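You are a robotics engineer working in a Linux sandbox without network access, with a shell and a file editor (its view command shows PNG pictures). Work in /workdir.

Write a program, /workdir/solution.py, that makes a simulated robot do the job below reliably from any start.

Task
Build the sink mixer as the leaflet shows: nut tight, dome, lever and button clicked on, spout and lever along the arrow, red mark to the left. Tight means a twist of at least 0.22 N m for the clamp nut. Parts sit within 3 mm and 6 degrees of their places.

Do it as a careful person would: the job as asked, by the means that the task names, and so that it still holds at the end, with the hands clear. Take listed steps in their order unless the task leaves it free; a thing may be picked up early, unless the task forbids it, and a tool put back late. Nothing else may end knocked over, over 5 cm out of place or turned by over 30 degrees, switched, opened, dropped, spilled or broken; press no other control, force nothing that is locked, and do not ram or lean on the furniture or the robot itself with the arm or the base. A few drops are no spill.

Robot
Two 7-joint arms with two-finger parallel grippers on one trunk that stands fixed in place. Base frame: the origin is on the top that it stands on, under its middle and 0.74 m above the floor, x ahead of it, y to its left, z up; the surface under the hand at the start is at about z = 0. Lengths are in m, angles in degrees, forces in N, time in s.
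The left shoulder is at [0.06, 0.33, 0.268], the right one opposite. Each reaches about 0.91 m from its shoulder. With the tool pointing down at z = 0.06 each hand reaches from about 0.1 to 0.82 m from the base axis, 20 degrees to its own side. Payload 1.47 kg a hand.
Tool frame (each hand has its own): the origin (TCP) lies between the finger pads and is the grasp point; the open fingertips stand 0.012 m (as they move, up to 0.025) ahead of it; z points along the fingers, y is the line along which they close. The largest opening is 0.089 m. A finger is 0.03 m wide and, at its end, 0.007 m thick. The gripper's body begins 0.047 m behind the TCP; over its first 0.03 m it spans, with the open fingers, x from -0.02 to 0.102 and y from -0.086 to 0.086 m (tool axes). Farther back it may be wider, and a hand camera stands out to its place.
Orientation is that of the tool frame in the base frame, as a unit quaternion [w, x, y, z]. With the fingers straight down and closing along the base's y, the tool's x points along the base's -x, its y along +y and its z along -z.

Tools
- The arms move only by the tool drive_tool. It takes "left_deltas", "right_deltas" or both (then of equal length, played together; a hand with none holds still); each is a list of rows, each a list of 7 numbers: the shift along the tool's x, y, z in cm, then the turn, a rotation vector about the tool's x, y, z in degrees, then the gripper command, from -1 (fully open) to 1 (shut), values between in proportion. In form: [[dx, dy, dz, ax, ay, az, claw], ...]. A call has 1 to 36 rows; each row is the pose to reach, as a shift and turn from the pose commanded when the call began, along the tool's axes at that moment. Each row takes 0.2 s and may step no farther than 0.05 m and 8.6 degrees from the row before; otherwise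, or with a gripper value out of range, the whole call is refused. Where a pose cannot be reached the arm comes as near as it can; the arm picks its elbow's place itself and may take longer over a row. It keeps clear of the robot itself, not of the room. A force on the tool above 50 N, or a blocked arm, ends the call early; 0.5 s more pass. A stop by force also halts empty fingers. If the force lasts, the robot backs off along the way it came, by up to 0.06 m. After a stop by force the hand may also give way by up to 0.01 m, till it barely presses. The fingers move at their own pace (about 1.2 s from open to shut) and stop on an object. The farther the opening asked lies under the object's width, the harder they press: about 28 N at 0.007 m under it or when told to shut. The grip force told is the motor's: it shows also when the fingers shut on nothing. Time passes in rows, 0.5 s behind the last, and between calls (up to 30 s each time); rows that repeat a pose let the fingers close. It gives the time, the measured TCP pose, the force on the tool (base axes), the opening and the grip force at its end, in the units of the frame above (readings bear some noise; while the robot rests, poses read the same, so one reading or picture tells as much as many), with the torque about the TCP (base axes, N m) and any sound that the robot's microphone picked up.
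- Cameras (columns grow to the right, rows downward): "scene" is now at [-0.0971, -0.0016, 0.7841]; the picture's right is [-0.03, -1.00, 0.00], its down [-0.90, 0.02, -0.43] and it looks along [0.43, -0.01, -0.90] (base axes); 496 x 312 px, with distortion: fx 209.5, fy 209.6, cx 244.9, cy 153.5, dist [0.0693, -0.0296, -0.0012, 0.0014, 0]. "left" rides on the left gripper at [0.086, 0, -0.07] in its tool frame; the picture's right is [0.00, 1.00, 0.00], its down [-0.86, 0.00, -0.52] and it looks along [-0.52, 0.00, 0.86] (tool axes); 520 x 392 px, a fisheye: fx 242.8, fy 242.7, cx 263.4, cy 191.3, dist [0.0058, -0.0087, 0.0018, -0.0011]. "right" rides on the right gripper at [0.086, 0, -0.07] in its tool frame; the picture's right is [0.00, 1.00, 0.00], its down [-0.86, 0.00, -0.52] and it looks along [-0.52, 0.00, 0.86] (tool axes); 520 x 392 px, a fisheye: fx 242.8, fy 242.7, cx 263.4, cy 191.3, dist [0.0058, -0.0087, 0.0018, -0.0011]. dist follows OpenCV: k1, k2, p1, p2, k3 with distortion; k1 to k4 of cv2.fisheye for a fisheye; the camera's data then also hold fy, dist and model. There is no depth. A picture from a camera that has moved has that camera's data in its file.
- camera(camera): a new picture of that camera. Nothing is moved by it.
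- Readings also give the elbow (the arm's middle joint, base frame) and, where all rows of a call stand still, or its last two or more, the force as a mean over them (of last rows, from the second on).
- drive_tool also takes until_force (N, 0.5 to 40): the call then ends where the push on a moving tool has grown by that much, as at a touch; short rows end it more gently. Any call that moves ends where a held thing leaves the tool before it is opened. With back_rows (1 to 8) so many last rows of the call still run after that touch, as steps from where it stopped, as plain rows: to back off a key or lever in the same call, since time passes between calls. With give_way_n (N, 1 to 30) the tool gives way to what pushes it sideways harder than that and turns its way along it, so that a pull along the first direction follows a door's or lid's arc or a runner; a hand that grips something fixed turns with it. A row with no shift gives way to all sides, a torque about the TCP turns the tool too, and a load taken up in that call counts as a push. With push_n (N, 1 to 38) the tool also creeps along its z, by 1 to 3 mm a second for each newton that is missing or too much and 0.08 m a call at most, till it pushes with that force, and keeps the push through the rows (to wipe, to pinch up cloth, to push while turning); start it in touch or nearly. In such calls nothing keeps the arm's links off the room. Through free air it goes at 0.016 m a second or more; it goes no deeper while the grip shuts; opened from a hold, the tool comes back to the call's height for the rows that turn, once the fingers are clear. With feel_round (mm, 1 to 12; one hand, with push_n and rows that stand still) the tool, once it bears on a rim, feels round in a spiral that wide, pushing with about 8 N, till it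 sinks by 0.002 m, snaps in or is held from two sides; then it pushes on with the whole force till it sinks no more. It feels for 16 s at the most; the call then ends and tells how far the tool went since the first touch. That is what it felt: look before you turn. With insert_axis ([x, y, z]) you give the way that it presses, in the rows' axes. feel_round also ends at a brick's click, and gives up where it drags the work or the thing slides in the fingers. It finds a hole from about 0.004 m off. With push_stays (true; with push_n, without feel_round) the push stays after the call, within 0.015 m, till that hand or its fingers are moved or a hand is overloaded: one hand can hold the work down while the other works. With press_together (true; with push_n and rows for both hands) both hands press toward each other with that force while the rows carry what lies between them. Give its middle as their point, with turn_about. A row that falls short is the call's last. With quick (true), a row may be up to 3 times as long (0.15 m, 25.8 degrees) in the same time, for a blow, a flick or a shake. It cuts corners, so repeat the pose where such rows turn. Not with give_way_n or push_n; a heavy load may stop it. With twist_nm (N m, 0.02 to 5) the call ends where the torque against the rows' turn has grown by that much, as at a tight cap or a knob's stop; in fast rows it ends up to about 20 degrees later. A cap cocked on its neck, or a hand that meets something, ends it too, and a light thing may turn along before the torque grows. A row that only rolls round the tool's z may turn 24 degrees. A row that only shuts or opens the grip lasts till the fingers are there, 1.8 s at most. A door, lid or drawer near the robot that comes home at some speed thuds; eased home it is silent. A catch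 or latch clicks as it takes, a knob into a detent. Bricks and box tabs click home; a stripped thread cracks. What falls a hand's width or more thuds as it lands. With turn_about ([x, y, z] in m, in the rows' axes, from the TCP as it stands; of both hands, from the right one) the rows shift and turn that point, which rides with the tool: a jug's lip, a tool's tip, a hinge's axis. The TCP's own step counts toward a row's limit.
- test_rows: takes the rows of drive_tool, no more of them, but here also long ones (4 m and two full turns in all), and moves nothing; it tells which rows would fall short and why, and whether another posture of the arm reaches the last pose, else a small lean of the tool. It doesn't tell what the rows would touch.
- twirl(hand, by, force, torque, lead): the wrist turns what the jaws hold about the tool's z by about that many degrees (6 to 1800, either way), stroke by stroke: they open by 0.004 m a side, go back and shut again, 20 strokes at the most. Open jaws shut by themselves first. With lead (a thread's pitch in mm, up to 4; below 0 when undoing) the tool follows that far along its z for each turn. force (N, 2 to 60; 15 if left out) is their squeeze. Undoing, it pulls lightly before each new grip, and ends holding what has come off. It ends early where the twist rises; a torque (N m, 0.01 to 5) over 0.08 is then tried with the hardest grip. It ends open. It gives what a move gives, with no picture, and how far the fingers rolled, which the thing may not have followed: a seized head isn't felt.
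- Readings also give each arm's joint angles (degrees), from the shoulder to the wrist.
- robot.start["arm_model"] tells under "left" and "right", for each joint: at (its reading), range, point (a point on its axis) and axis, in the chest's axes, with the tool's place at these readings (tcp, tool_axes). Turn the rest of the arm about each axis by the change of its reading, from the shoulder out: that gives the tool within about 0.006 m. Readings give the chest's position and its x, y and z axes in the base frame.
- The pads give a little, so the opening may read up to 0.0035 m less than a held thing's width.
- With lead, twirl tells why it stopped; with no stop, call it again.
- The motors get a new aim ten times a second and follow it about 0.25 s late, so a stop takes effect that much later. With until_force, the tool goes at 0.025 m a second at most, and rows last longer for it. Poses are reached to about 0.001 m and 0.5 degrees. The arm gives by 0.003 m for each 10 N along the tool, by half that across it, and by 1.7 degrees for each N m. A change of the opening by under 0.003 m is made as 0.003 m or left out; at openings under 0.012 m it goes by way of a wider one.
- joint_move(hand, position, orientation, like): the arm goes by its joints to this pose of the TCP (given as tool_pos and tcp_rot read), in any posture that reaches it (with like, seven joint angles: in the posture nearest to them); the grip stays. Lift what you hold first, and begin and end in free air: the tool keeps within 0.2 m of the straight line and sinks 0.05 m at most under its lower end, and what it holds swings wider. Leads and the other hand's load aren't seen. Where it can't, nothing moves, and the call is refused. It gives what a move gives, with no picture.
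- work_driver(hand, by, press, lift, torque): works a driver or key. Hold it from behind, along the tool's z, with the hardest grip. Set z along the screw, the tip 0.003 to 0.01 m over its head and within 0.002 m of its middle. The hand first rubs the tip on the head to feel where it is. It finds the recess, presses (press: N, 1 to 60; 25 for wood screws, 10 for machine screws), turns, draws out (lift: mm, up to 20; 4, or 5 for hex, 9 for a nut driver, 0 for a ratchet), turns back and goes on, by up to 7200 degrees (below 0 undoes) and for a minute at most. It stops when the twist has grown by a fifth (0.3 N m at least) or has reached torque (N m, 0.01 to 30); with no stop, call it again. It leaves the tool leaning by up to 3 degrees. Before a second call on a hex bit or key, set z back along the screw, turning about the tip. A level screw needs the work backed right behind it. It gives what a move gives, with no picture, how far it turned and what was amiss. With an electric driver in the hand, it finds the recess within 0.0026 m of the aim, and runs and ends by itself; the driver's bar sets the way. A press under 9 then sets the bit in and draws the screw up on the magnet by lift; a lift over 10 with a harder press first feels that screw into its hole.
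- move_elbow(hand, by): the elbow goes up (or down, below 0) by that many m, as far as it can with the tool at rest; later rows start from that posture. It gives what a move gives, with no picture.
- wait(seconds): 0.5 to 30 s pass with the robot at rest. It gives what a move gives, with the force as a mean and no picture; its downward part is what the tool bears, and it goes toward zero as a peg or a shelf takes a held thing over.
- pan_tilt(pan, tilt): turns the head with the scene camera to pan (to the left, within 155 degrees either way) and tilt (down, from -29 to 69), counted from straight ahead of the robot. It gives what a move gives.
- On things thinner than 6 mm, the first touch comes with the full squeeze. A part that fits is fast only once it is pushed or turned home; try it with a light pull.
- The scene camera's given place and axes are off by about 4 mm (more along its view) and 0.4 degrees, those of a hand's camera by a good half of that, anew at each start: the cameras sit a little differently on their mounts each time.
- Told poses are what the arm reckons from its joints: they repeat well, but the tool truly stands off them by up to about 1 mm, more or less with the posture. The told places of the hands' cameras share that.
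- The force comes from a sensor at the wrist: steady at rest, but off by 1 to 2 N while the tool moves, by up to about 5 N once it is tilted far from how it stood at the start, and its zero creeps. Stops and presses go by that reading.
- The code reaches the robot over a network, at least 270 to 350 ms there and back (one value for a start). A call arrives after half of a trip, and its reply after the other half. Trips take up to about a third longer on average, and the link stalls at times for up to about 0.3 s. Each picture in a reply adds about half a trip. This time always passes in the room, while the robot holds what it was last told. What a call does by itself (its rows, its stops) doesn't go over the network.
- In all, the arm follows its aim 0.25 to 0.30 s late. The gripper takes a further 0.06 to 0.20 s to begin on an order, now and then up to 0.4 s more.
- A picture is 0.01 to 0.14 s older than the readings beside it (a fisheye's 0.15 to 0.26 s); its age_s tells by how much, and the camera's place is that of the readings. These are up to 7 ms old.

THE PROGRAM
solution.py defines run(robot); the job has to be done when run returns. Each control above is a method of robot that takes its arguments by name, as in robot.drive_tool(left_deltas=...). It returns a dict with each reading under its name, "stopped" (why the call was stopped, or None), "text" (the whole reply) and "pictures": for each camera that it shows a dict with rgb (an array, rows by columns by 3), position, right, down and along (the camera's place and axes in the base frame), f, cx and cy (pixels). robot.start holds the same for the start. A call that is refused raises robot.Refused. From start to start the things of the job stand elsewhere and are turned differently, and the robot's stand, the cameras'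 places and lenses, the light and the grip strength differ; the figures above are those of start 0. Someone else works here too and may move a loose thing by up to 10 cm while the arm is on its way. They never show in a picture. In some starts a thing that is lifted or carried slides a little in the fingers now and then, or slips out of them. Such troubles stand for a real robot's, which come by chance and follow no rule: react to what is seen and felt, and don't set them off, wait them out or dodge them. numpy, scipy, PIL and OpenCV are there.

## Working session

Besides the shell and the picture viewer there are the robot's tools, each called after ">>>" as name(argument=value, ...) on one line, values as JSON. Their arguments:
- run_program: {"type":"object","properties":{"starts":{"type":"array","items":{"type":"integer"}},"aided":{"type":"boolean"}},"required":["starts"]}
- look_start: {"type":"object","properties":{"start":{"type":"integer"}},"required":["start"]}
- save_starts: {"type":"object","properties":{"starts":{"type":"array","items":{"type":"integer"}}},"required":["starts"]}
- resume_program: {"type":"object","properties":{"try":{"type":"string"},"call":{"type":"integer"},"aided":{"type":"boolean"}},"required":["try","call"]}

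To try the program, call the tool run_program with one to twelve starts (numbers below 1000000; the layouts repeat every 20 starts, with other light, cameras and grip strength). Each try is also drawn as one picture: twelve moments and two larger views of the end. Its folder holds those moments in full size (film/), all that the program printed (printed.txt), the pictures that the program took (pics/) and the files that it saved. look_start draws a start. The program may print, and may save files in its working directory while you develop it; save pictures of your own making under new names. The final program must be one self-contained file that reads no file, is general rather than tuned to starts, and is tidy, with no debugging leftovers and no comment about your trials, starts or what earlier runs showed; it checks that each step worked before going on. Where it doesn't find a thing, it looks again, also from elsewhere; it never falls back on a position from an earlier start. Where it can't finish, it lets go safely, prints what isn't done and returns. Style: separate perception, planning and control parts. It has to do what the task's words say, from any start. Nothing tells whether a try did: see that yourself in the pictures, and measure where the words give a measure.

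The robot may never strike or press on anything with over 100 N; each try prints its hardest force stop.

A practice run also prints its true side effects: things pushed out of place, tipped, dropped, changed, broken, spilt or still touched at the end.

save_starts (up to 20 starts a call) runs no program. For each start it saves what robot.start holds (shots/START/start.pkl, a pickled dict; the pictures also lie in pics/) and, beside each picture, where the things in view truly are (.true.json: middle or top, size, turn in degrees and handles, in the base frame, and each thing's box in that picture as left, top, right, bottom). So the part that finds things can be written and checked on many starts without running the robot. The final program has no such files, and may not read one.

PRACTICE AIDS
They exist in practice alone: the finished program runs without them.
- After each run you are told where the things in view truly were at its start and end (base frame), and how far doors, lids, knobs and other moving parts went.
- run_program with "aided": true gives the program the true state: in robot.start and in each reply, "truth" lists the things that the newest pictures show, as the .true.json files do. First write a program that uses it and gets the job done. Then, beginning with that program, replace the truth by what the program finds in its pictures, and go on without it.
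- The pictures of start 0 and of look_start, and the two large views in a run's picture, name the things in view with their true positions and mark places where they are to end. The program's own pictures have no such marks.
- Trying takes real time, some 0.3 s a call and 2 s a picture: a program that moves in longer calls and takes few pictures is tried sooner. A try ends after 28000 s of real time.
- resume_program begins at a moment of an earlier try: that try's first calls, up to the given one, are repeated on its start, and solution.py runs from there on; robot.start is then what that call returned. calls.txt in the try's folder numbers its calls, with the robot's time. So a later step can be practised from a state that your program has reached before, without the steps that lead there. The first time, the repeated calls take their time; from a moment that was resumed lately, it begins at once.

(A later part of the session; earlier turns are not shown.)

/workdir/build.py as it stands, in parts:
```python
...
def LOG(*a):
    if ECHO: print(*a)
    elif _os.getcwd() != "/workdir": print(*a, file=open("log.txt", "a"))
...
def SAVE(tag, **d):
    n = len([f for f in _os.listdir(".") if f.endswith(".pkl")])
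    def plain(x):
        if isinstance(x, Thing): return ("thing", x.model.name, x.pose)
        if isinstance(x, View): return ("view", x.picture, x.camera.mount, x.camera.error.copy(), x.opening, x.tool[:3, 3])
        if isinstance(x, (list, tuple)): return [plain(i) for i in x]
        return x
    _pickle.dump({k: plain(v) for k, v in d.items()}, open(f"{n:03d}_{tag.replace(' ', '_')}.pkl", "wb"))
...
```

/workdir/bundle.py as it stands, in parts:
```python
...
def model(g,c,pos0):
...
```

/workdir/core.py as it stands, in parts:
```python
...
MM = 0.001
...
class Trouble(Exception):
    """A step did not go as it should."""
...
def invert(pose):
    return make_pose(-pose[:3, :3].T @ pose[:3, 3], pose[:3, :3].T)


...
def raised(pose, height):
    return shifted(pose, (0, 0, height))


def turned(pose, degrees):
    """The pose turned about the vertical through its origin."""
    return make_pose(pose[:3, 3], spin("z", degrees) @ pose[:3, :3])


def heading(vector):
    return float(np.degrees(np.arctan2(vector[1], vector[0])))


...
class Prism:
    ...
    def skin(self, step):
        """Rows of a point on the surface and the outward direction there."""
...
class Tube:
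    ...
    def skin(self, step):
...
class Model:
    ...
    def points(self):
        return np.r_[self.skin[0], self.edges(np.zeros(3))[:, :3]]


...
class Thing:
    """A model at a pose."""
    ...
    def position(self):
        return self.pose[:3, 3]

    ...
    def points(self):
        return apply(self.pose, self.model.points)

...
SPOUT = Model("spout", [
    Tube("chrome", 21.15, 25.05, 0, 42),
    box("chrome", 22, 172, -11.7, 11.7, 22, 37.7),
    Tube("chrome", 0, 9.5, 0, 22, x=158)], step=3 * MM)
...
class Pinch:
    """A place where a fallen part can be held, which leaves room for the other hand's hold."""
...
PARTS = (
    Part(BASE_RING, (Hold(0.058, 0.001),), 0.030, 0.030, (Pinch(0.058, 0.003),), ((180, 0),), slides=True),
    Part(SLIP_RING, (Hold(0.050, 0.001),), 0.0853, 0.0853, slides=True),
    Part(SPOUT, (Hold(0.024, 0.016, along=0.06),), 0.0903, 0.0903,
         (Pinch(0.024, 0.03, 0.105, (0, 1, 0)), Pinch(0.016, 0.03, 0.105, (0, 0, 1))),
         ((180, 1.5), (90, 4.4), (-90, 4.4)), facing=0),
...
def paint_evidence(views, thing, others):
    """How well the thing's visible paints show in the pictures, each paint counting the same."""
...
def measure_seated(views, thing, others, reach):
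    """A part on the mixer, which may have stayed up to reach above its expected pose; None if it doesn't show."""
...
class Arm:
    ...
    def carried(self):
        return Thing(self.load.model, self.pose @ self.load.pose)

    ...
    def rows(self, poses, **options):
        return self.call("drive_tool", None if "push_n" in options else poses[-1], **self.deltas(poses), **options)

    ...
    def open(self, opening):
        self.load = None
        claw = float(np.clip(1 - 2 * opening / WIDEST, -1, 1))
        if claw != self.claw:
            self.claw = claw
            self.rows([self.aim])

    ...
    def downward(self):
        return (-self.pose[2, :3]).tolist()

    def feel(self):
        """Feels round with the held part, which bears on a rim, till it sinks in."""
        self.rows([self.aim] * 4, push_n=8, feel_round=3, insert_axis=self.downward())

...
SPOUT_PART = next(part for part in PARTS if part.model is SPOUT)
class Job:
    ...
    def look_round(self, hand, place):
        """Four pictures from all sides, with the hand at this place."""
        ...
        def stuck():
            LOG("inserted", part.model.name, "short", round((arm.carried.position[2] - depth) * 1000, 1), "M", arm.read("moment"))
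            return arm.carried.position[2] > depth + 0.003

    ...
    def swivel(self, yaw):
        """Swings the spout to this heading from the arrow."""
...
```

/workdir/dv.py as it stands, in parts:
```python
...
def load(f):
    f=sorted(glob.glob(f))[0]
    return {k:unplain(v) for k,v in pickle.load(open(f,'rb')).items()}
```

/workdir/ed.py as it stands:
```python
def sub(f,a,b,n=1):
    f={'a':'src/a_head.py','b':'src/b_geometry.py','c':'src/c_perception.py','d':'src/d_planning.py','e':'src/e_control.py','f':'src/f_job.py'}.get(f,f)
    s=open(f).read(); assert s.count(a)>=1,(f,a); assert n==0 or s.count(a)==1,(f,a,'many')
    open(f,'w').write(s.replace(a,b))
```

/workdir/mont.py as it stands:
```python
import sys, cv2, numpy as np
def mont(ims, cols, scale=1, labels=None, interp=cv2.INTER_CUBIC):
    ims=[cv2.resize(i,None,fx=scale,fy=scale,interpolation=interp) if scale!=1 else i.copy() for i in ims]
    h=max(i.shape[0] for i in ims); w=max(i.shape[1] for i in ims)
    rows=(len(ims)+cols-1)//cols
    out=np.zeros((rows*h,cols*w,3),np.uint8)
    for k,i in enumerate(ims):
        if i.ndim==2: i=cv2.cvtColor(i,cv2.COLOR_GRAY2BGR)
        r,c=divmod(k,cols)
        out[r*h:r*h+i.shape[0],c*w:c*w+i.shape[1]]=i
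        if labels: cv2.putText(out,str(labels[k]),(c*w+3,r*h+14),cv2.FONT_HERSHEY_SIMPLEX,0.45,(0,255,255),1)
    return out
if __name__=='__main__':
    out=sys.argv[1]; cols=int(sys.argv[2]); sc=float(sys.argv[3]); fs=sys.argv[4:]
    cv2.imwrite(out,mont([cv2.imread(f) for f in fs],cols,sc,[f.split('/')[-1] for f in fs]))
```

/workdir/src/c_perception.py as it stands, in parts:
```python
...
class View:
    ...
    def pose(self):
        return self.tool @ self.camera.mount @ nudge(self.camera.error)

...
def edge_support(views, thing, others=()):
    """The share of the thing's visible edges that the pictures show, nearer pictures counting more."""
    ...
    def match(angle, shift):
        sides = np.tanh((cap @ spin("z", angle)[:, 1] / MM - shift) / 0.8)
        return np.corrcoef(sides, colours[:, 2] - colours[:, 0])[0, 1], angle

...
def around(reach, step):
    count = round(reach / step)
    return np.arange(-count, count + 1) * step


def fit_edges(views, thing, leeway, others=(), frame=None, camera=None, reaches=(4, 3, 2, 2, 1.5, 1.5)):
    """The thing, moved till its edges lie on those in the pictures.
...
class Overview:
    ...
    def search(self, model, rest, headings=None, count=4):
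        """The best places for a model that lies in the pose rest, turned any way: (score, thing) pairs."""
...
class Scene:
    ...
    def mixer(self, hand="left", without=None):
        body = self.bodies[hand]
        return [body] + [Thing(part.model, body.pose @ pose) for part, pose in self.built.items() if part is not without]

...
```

View /workdir/runs/046_start101/film.png

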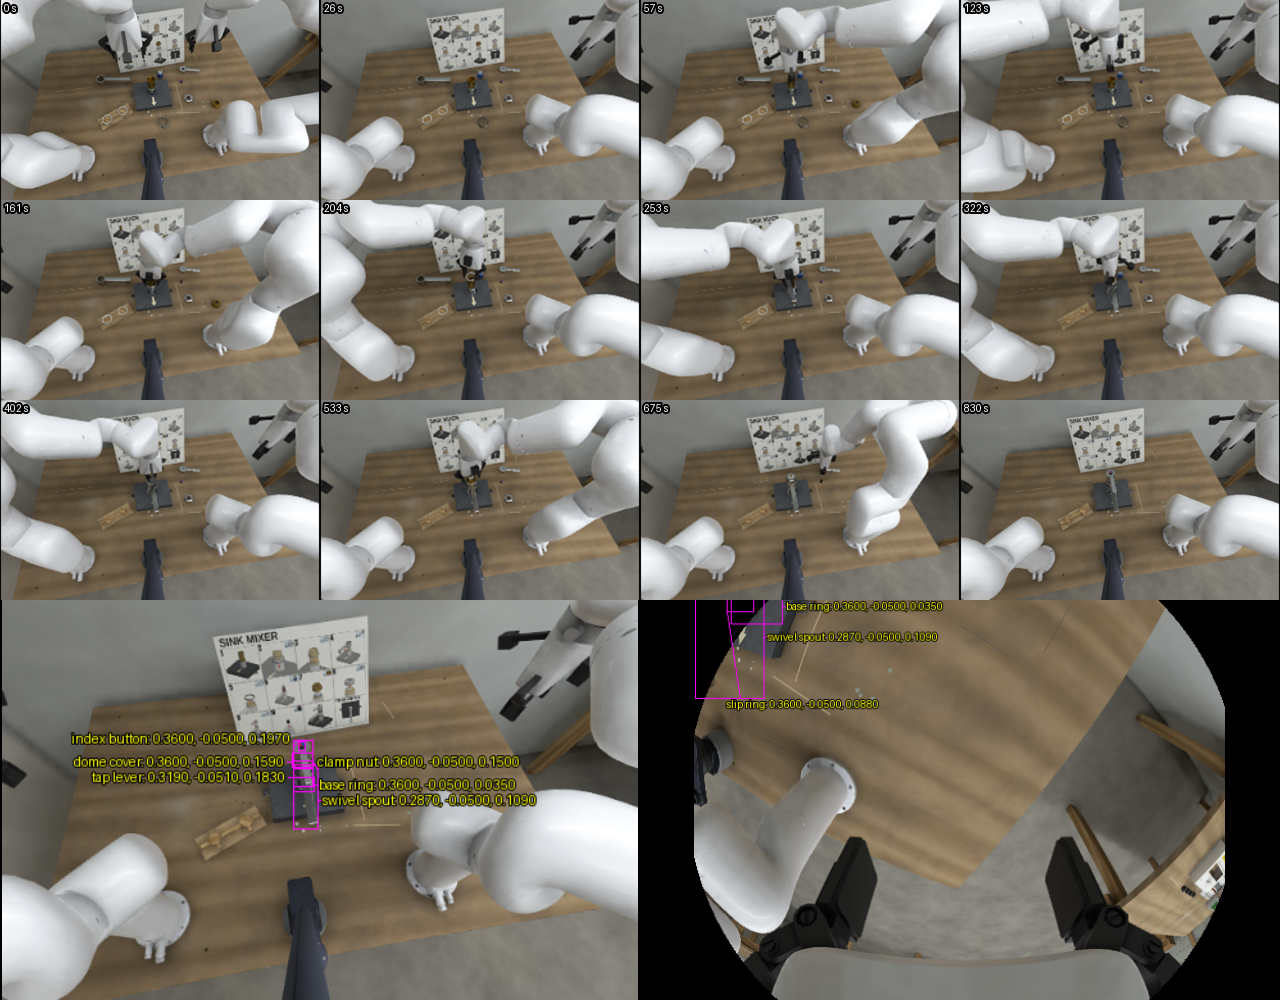

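```bash
cd /workdir; grep -n "plan button" runs/046_start169/log.txt; awk '/plan button/{f=1} f' runs/046_start169/log.txt | cut -c1-230 | head -90
```

```text
362:plan button right yaw -117 lean 0 turn -93 cost 4.5
plan button right yaw -117 lean 0 turn -93 cost 4.5
   r drive 731.9 [359.6   0.2 234.5] e [-0.37 -0.13 -0.7 ] w 0.0343 F [ 0.2 -0.3  0. ]  
   r drive 733.4 [360.    0.  279.5] e [ 0.03 -0.33 -0.5 ] w 0.0343 F [ 0.1 -0.6  0.2]  
   r joint 736.1 [ 359.4 -319.8  279.5] e [-0.41 -0.36 -0.5 ] w 0.0343 F [-0.3 -0.8  0.3]  
   r drive 738.2 [ 333.9 -320.3  114.1] e [-0.24  0.05 -0.09] w 0.0343 F [-0.1 -0.5  0.1]  
button 0.99 -0.5
again button 0.75
button 0.99 2.5
cand button 0.52 0.75 [ 334.08 -320.49    0.  ] -87.8
closely button [ 0.1  -0.07  0.    0.    0.   -1.05]
   test every row is in reach
   r drive 741.7 [ 333.9 -320.2   52.8] e [-0.17  0.25  0.2 ] w 0.0343 F [-0.1 -0.5  0.3]  
button 0.99 0.0
again button 0.69
closely button [-0.    0.11  0.    0.    0.    0.23]
   r drive 744.6 [ 334.5 -320.5   34.3] e [ 0.32 -0.05  0.11] w 0.0343 F [ 0.  -0.5  0.3] {'until_force': 5} 
   r drive 746.3 [ 334.5 -320.5   34.4] e [ 0.32 -0.05  0.21] w 0.0161 F [ 0.1 -0.4  0.4]  
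   r drive 752.0 [354.3 -73.9 239.8] e [0.43 0.03 0.61] w 0.0161 F [-0.2 -0.5  0.3]  
   r drive 754.1 [359.7   0.6 249.4] e [-0.08  0.57 -0.2 ] w 0.0161 F [-0.1 -0.4  0. ]  
held button [0.66 0.66] [-0.35  0.05  0.01  0.01  0.   -0.  ] [-1.58  0.09  1.52  0.    1.09  0.  ]
button 0.99 1.0
axis [-0.12  0.01] held off [-0.25  0.69]
   r drive 756.7 [359.8   0.7 241.7] e [-0.19  0.8   0.09] w 0.0161 F [-0.2 -0.4  0.3]  
held button [0.65 0.65] [-0.08  0.05  0.01 -0.01 -0.01 -0.  ] [-1.2   0.1   1.21 -0.01  0.34 -0.  ]
button 0.99 0.0
axis [0.07 0.26] held off [-0.44  0.54]
   r drive 759.5 [360.4   0.6 233.6] e [ 0.13  0.45 -0.02] w 0.0161 F [-0.2 -0.3  0.3]  
   r drive 761.5 [360.6   0.4 228.5] e [0. 0. 0.] w 0.0156 F [-0.6 -0.7  0.8] {'until_force': 8} ["stopped in row 6 (right hand): the force on the tool changed by as much as was asked; the commanded pose now lies on the row's lin"
inserted button short 3.1 M [0.05 0.   0.01]
   r drive 764.2 [360.4   0.2 250.1] e [-0.2  -0.2   0.48] w 0.0156 F [ 0.  -0.5  0.4]  
held button [0.64 0.64] [-0.08  0.05  0.02 -0.01  0.01 -0.  ] [-1.49  0.1   2.09  0.    2.52  0.  ]
button 0.99 0.0
axis [-0.05 -0.15] held off [0.18 0.38]
   r drive 767.0 [360.2  -0.  242.2] e [-0.04  0.26  0.56] w 0.0156 F [ 0.1 -0.7  0.1]  
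held button [0.63 0.62] [-0.01 -0.03  0.02 -0.01  0.    0.  ] [-1.12 -0.01  1.4  -0.01  0.96 -0.  ]
button 0.99 0.5
axis [-0.02  0.16] held off [ 0.04 -0.06]
   r drive 769.7 [360.3   0.1 233.5] e [ 0.04  0.08 -0.16] w 0.0156 F [-0.1 -0.4  0.1]  
   r drive 771.8 [360.4   0.1 228.7] e [0. 0. 0.] w 0.0156 F [-0.6 -0.8  0.7] {'until_force': 8} ["stopped in row 6 (right hand): the force on the tool changed by as much as was asked; the commanded pose now lies on the row's lin"
inserted button short 3.2 M [0.07 0.   0.  ]
   r drive 780.7 [359.7  -1.2 224.6] e [0. 0. 0.] w 0.0156 F [0.  0.7 1.1] {'push_n': 8, 'feel_round': 3} ['the right tool went since the first touch: [-0.0007, -0.0012, -0.0038]', 'stopped in row 4 (right hand): it sank and bears
inserted button short -0.9 M [ 0.08 -0.02  0.01]
   r drive 782.2 [359.7  -1.2 224.6] e [0. 0. 0.] w 0.0276 F [ 0.  -0.2  0.2]  
   r drive 783.5 [359.3  -1.6 246.9] e [-0.4 -0.4 -0.1] w 0.0276 F [-0.2 -0.5 -0.1]  
   r drive 785.6 [359.2  -1.6 246.6] e [-0.5 -0.4 -0.4] w 0.0889 F [-0.3 -0.3 -0.1]  
   r drive 786.9 [359.7   0.2 247.3] e [ 0.03 -0.04  0.3 ] w 0.0889 F [-0.1 -0.4  0.1]  
   r drive 790.0 [359.7   0.1 246.9] e [ 0.03 -0.14 -0.1 ] w 0.0889 F [-0.2 -0.6  0.2]  
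seated button [0.62 0.65] [-0.05  0.28 -0.64 -0.15 -0.1  -0.22] [ 1.68  0.85 -0.12  1.1  -7.9   3.63]
button 0.99 -0.5
   r drive 796.3 [359.7   0.1 247.7] e [ 0.03 -0.14  0.7 ] w 0.0 F [-0.4 -0.5  0.2]  
   r drive 797.8 [359.8   0.3 239.4] e [ 0.13  0.06 -0.08] w 0.0 F [-0.3 -0.6 -0.1]  
   r drive 800.4 [360.5   0.5 230.8] e [0. 0. 0.] w 0.0 F [-0.1 -0.1  0.9] {'until_force': 5} ["stopped in row 8 (right hand): the force on the tool changed by as much as was asked; the commanded pose now lies on the row's lin"]
   r drive 801.7 [360.6   0.7 230.7] e [0.1 0.2 2.1] w 0.0 F [-0.8 -1.   3.9]  
   r drive 803.0 [360.5   0.6 230.5] e [0.09 0.22 4.1 ] w 0.0 F [-0.5 -0.8  7.2]  
   r drive 804.3 [360.6   0.7 230.4] e [0.24 0.41 6.2 ] w 0.0 F [-1.6 -2.  11.1]  
   r drive 805.6 [360.7   0.7 230.3] e [0.54 0.66 8.3 ] w 0.0 F [-3.  -3.3 15.1]  
   r drive 806.9 [360.2   0.7 229.4] e [0.42 1.07 9.6 ] w 0.0 F [-5.1 -5.4 19.5]  ['heard: snap']
   r drive 808.6 [360.1   0.4 230.4] e [-0.4 -0.1 -0.4] w 0.0 F [ 0.  -0.4  0.3]  
   r drive 810.0 [359.4  -0.  244.9] e [-1.1 -0.5 -0.1] w 0.0 F [-0.4 -0.3 -0.1]  
   r drive 812.2 [359.5  -0.  244.9] e [-1.  -0.5 -0.1] w 0.0889 F [-0.3 -0.3 -0.1]  
   r drive 813.6 [358.3   0.1 244.9] e [-1.37 -0.14 -0.1 ] w 0.0889 F [ 0.1 -0.2  0. ]  
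   r drive 816.5 [358.6   0.1 244.9] e [-1.07 -0.14 -0.1 ] w 0.0889 F [-0.3 -0.2 -0.1]  
seated button [0.61 0.57] [ 0.03  0.06  0.13  0.01 -0.04 -0.43] [ 0.08 -1.47  0.07 -5.21  0.26 -0.67]
button 0.99 -0.5
   r drive 821.6 [358.4  -0.1 279.9] e [-1.27 -0.34 -0.1 ] w 0.0889 F [ 0.  -0.2 -0.1]  
   r joint 825.4 [ 304.1 -503.3  320.6] e [-0.71  0.11  0.6 ] w 0.0889 F [ 0.1 -0.4  0. ]  
   r drive 826.7 [ 299.7 -500.1  320. ] e [-0.3 -0.1  0. ] w 0.0889 F [ 0.1 -0.3 -0.1]  
```

```bash
cd /workdir; cat > t3.py <<'E'
import re,glob,sys,numpy as np,collections
S=collections.defaultdict(list)
for f in sorted(glob.glob('runs/%s*/log.txt'%sys.argv[1])):
    for l in open(f):
        if l.startswith('plan'):
            m=re.match(r'plan (.*) (left|right) yaw (\S+) lean (\S+) turn (\S+)',l); name,hand,yaw,lean,turn=m.groups()
        if l.startswith('inserted'): S[name].append(float(l.split('short')[1].split()[0]))
        if 'since the first touch' in l:
            d=np.array(eval(re.search(r'first touch: (\[.*?\])',l).group(1)))*1000; a=np.radians(float(yaw)+float(turn))
            print(f[5:-8],name,hand,int(yaw)+int(turn),d,'tool',np.round([-(d[0]*np.cos(a)+d[1]*np.sin(a)),-d[0]*np.sin(a)+d[1]*np.cos(a)],1),l.split('hand): ')[-1][:40])
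for k,v in S.items(): print(k,sorted(v))
E
python3 t3.py '04[56]'; grep -A1 "inserted spout" runs/046_start146/log.txt | cut -c1-250; grep -E "^(plan|held|axis) " runs/046_start146/log.txt | awk '/plan spout/{f=1} /plan slip/{f=0} f' | cut -c1-150
```

```text
045_start13 lever left 210 [-0.9 -0.5 -9.6] tool [-1. -0.] it sank and bears again, or is held from
045_start13 button right -105 [-0.8 -1.7 -5.4] tool [-1.8 -0.3] it sank and bears again, or is held from
045_start13 button left 90 [-1.   1.3 -3.9] tool [-1.3  1. ] it sank and bears again, or is held from
045_start5 lever right -180 [ -1.9   0.1 -10.8] tool [-1.9 -0.1] it sank and bears again, or is held from
045_start7 lever right -180 [-0.4 -0.4 -9.2] tool [-0.4  0.4] it sank and bears again, or is held from
046_start101 lever right -181 [-1.1 -0.2 -9.5] tool [-1.1  0.2] it sank and bears again, or is held from
046_start146 spout right -180 [ -1.8   0.6 -36. ] tool [-1.8 -0.6] it sank and bears again, or is held from
046_start146 spout right -180 [ -0.8   0.9 -25.2] tool [-0.8 -0.9] it sank and bears again, or is held from
046_start146 lever right -180 [-0.4 -0.1 -8.9] tool [-0.4  0.1] it sank and bears again, or is held from
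046_start146 button right -150 [-0.4 -1.4 -3.9] tool [-1.  1.] it sank and bears again, or is held from
046_start169 lever right 210 [-0.8 -0.8 -9.7] tool [-1.1  0.3] it sank and bears again, or is held from
046_start169 button right -210 [-0.7 -1.2 -3.8] tool [-0.   1.4] it sank and bears again, or is held from
base ring [-1.7, -1.6, -1.5, -1.1, -1.1, -1.0, -1.0]
slip ring [-0.7, -0.6, -0.4, -0.3, -0.3, -0.2, -0.1, 0.4, 0.5, 0.7, 0.8, 0.8, 1.2, 1.3]
spout [-0.8, -0.4, -0.4, -0.4, 0.0, 0.2, 0.7, 0.7, 0.7, 20.0, 24.3, 24.4, 53.8]
cartridge [-0.3, -0.3, -0.2, -0.2, -0.1, 0.1, 0.1, 0.1, 26.9]
nut [-1.4, -1.3, -1.3, -1.3, -1.2, -1.1, -0.9]
dome [-0.4, -0.1, -0.1, 0.0, 0.0, 0.0, 0.0, 0.2, 5.1]
lever [0.5, 0.5, 0.6, 0.7, 0.8, 0.8, 0.8, 0.9, 9.6, 9.6, 9.6, 9.7, 9.7, 9.8, 9.8, 10.0, 10.1, 10.2, 10.2, 10.4, 10.4]
button [-2.5, -0.9, -0.5, -0.4, -0.2, 1.1, 1.7, 1.7, 2.8, 2.9, 3.0, 3.0, 3.1, 3.2, 3.2, 3.4, 3.5, 3.5]
inserted spout short 24.3 M [ 0.06 -0.07  0.  ]
   r drive 280.8 [251.  -52.2 206.4] e [ 0.7  -0.6  -0.02] w 0.024 F [-0.1 -0.4 -2.3]  
--
inserted spout short 53.8 M [0.07 0.03 0.01]
   r drive 294.6 [248.8 -51.2 149.5] e [0. 0. 0.] w 0.024 F [ 0.3  1.2 -1.8] {'push_n': 8, 'feel_round': 3} ['the right tool went since the first touch: [-0.0018, 0.0006, -0.036]', 'stopped in row 4 (right hand): it sank and bears again, or is held f
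inserted spout short 20.0 M [ 0.04 -0.05  0.08]
   r drive 298.5 [248.7 -51.3 204.8] e [-0.1  -0.1   0.61] w 0.024 F [-0.6 -0.2 -2.4]  
--
inserted spout short 24.4 M [-0.02 -0.01  0.  ]
   r drive 313.5 [249.3 -50.6 130.4] e [0. 0. 0.] w 0.024 F [ 0.7  0.9 -2.3] {'push_n': 8, 'feel_round': 3} ['the right tool went since the first touch: [-0.0008, 0.0009, -0.0252]', 'stopped in row 4 (right hand): it sank and bears again, or is held 
inserted spout short 0.7 M [0.01 0.03 0.05]
inserted spout short 0.7 M [0.01 0.03 0.05]
inserted spout short 0.7 M [0.01 0.03 0.05]
   r drive 314.8 [249.3 -50.5 130.4] e [0.  0.1 0. ] w 0.0365 F [0.4 0.1 0.2]  
plan spout right yaw -82 lean 0 turn -98 cost 5.0
held spout [0.45 0.41] [-0.43  0.17 -0.2  -0.11 -0.03  1.09] [-7.86  0.26 13.79  0.03 -3.75  0.57]
axis [-0.08 -0.01] held off [-0.41  0.44]
held spout [0.43 0.47] [-0.11 -0.02 -0.09 -0.11 -0.07 -0.02] [-6.83  0.55 13.84  0.05 -3.04 -0.35]
axis [-0.18  0.01] held off [ 0.44 -0.4 ]
held spout [0.46 0.45] [ 0.05  0.02 -0.08 -0.09 -0.05  0.  ] [-6.61  0.46  7.16  0.03 -3.28  0.15]
axis [-0.05  0.02] held off [ 0.16 -0.43]
held spout [0.48 0.42] [ 0.07 -0.   -0.11 -0.07 -0.07 -0.  ] [-6.98  0.02 14.05 -0.01 -3.07 -0.56]
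axis [-0.19 -0.02] held off [ 1.17 -0.78]
held spout [0.45 0.42] [-0.02 -0.   -0.11 -0.11 -0.03  0.07] [-7.55  0.25 14.52  0.02 -3.5  -0.42]
axis [-0.33  0.11] held off [-0.36 -0.16]
held spout [0.48 0.47] [-0.02  0.1  -0.11 -0.04  0.05 -0.01] [ 0.11  0.13 -0.39 -0.04  0.27  0.01]
axis [-0.1   0.12] held off [-0.38  0.12]
```

```bash
cd /workdir; ls runs | tr '\n' ' '; echo; grep -l -i -E "slipped|left the tool" runs/*/printed.txt runs/*/log.txt 2>/dev/null; grep -h -i -E "slipped|left the tool" runs/*/printed.txt runs/*/log.txt | cut -c1-260 | head -20; for d in runs/03[5-9]* runs/04*; do echo $d $(grep -c "^plan" $d/log.txt $d/printed.txt 2>/dev/null| cut -d: -f2) $(wc -l < $d/calls.txt); done
```

```text
002_start0 003_start0 004_start0 005_start0 006_start0 007_start0 008_start0 009_start8 010_start0 011_start0 012_start0 013_start0 014_start0 015_start0 016_start0 017_start0 018_start0 019_start0 020_start0 021_start0 022_start0 023_start0 024_start0 025_start0 026_start0 027_start0 028_start0 029_start0 030_start0 031_start0 032_start0 033_start4 034_start0 034_start106 034_start127 034_start149 034_start172 034_start193 034_start21 034_start216 034_start239 034_start42 034_start63 034_start85 035_start3 036_start0 037_start0 038_start0 039_start0 040_start0 040_start8 041_start0 042_start0 043_start13 043_start5 044_start13 045_start13 045_start5 045_start7 046_start101 046_start122 046_start146 046_start169 
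runs/039_start0/printed.txt
runs/040_start0/printed.txt
runs/040_start8/printed.txt
runs/039_start0/log.txt
runs/040_start0/log.txt
runs/040_start8/log.txt
runs/043_start13/log.txt
runs/045_start5/log.txt
runs/046_start122/log.txt
the base ring slipped out of the fingers; trying again
the spout slipped out of the fingers; trying again
the right arm was stopped: stopped in row 2 (right hand): the held thing left the tool; the commanded pose is now the measured one; trying again
Stopped: the right arm was stopped: stopped in row 2 (right hand): the held thing left the tool; the commanded pose is now the measured one
   l drive 134.7 [267.8 168.2  87.2] w 0.0235 F [-0.2 -0.2  1. ]  ['stopped in row 10 (left hand): the held thing left the tool; the commanded pose is now the measured one']
TROUBLE the base ring slipped out of the fingers
   l drive 234.6 [439.6 255.   76.9] w 0.0 F [-0.2  0.   0.8]  ['stopped in row 7 (left hand): the held thing left the tool; the commanded pose is now the measured one']
TROUBLE the spout slipped out of the fingers
   r drive 700.6 [310.  -50.7 226.1] w 0.0255 F [-0.3  0.4 -0.2]  ['stopped in row 2 (right hand): the held thing left the tool; the commanded pose is now the measured one']
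TROUBLE the right arm was stopped: stopped in row 2 (right hand): the held thing left the tool; the commanded pose is now the measured one
   l drive 764.1 [310.9  51.  222.4] w 0.0264 F [-0.1 -0.2  1.2]  ['stopped in row 5 (left hand): the held thing left the tool; the commanded pose is now the measured one']
   r drive 791.1 [361.    0.9 221.1] e [0. 0. 0.] w 0.0259 F [-0.4  0.7  3.1]  ['heard: snap', 'stopped in row 2 (right hand): the held thing left the tool; the commanded pose is now the measured one']
   r drive 683.3 [359.6  48.7 221.4] e [0. 0. 0.] w 0.0264 F [-1.1 -0.6  0.9]  ['heard: snap', 'stopped in row 2 (right hand): the held thing left the tool; the commanded pose is now the measured one']
runs/035_start3 0 48
runs/036_start0 3 0 109
runs/037_start0 0 0 54
runs/038_start0 0 0 54
runs/039_start0 3 0 110
runs/040_start0 11 0 247
runs/040_start8 12 0 298
runs/041_start0 0 0 6
runs/042_start0 0 0 16
runs/043_start13 13 0 575
runs/043_start5 1 0 68
runs/044_start13 0 0 81
runs/045_start13 12 0 451
runs/045_start5 10 0 365
runs/045_start7 12 0 367
runs/046_start101 10 0 354
runs/046_start122 9 0 342
runs/046_start146 9 0 366
runs/046_start169 9 0 346
```

```bash
cd /workdir; cat > t4.py <<'E'
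from dv import *
import core,sys,collections
R=collections.defaultdict(list)
core.LOG=lambda *a: G.append(a)
for r in sorted(glob.glob('runs/046*'))+sorted(glob.glob('runs/045*')):
    fs=sorted(glob.glob(r+'/*_check_*')); prev=None;k=-1;last=None
    for f in fs:
        d=load(f); name=d['expected'].model.name
        if name!=last:
            k+=1; part=PARTS[k]
            if prev:
                body=prev['others'][0]; others=prev['others']+[prev['expected']]
                top=max(t.points[:,2].max() for t in others)
                exp=Thing(part.model,raised(body.pose,part.seat)); G=[]
                t=measure_seated(prev['views'],exp,others,max(.01,top-part.home))
                pe=lambda V,O: paint_evidence(V,exp,O)/len(V)/len(set(exp.model.skin[2]))
                a=G[0][2]; G=[]
                measure_seated(d['views'],d['expected'],d['others'],max(.01,top-part.home))
                R[k].append((*a,*G[0][2]))
        prev=d;last=name
for k,v in R.items():
    v=np.array(v); print(PARTS[k].model.name,'absent kept',v[:,0],'high',v[:,1],'present',v[:,2:].max(1))
E
python3 t4.py
```

```text
slip ring absent kept [0.45 0.4  0.43 0.44 0.44 0.5  0.46] high [0.5  0.38 0.36 0.39 0.43 0.47 0.48] present [0.65 0.66 0.64 0.69 0.65 0.64 0.64]
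spout absent kept [0.16 0.17 0.19 0.11 0.12 0.12 0.13] high [0.14 0.16 0.14 0.11 0.16 0.11 0.13] present [0.54 0.59 0.52 0.52 0.51 0.44 0.54]
slip ring absent kept [0.35 0.32 0.33 0.44 0.43 0.33 0.36] high [0.55 0.48 0.46 0.54 0.54 0.29 0.35] present [0.64 0.74 0.61 0.67 0.61 0.67 0.67]
cartridge absent kept [0.13 0.13 0.15 0.14 0.16 0.15 0.12] high [0.25 0.23 0.18 0.27 0.3  0.23 0.25] present [0.62 0.66 0.61 0.64 0.64 0.62 0.67]
nut absent kept [0.36 0.37 0.29 0.37 0.32 0.25 0.35] high [0.37 0.45 0.38 0.36 0.42 0.34 0.31] present [0.79 0.74 0.76 0.78 0.77 0.68 0.79]
dome absent kept [0.3  0.32 0.37 0.28 0.33 0.33 0.3 ] high [0.6  0.55 0.41 0.37 0.29 0.38 0.62] present [0.5  0.54 0.48 0.53 0.47 0.56 0.54]
lever absent kept [0.1  0.08 0.09 0.07 0.06 0.08 0.1 ] high [0.26 0.28 0.25 0.25 0.16 0.12 0.14] present [0.61 0.51 0.54 0.52 0.59 0.53 0.65]
button absent kept [0.15 0.13 0.13 0.13 0.12 0.16 0.17] high [0.31 0.15 0.35 0.41 0.27 0.33 0.3 ] present [0.64 0.63 0.65 0.65 0.64 0.51 0.65]
```

```bash
cd /workdir; cat > e1.py <<'E'
from ed import sub
sub('b','0.191, 0.189, (Pinch(0.016','0.1905, 0.189, (Pinch(0.016')
sub('f','return arm.carried.position[2] > depth + 0.003','return arm.carried.position[2] > depth + 0.0025')
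sub('f','''            if attempt and stuck():
                arm.feel()
            for degrees in (6, -12) if attempt > 1 and not part.model.round else ():''','''            for _ in range(2 if attempt or not part.slides else 0):
                if stuck() and not arm.feel():
                    break
            for degrees in (6, -12) if attempt and not part.model.round else ():''')
sub('e','''till it sinks in."""
        self.rows([self.aim] * 4, push_n=8, feel_round=3, insert_axis=self.downward())
''','''till it sinks in; tells whether it did."""
        height = self.pose[2, 3]
        self.rows([self.aim] * 4, push_n=8, feel_round=3, insert_axis=self.downward())
        return self.pose[2, 3] < height - 2 * MM
''')
sub('f','''        if abs(heading(self.scene.built[SPOUT_PART][:, 0])) > 2:
            self.swivel(0)
''','''        self.straighten()
''')
sub('f','''    def build_in(self''','''    def straighten(self):
        """Sees that the spout lies along the arrow, and swings it there if it doesn't."""
        scene = self.scene
        for _ in range(4):
            views = self.look_round(self.arm.hand, scene.bodies["left"].position + (0, 0, scene.top() + 0.06))
            body, *parts = scene.mixer(self.arm.hand, SPOUT_PART)
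            spout = measure_swing(views, Thing(SPOUT, body.pose @ scene.built[SPOUT_PART]), [body, *parts])
            SAVE("swing spout", views=views, thing=spout, others=[body, *parts])
            scene.built[SPOUT_PART] = invert(body.pose) @ spout.pose
            LOG("spout heading", heading(scene.built[SPOUT_PART][:, 0]))
            if abs(heading(scene.built[SPOUT_PART][:, 0])) < 2.5:
                return
            self.swivel(0)
        raise Trouble("the spout does not lie along the arrow")

    def build_in(self''')
sub('c','''def rests(part''','''def measure_swing(views, spout, others):
    """The built-in spout, which may have been swung round from its expected pose."""
    spout = max((Thing(SPOUT, turned(spout.pose, angle)) for angle in around(60, 1.5)),
                key=lambda candidate: edge_support(views, candidate, others))
    return fit_edges(views, spout, (0, 0, 0, 0, 0, 3), others)


def rests(part''')
E
python3 e1.py; python3 build.py sol
```

```text
(no output)
```

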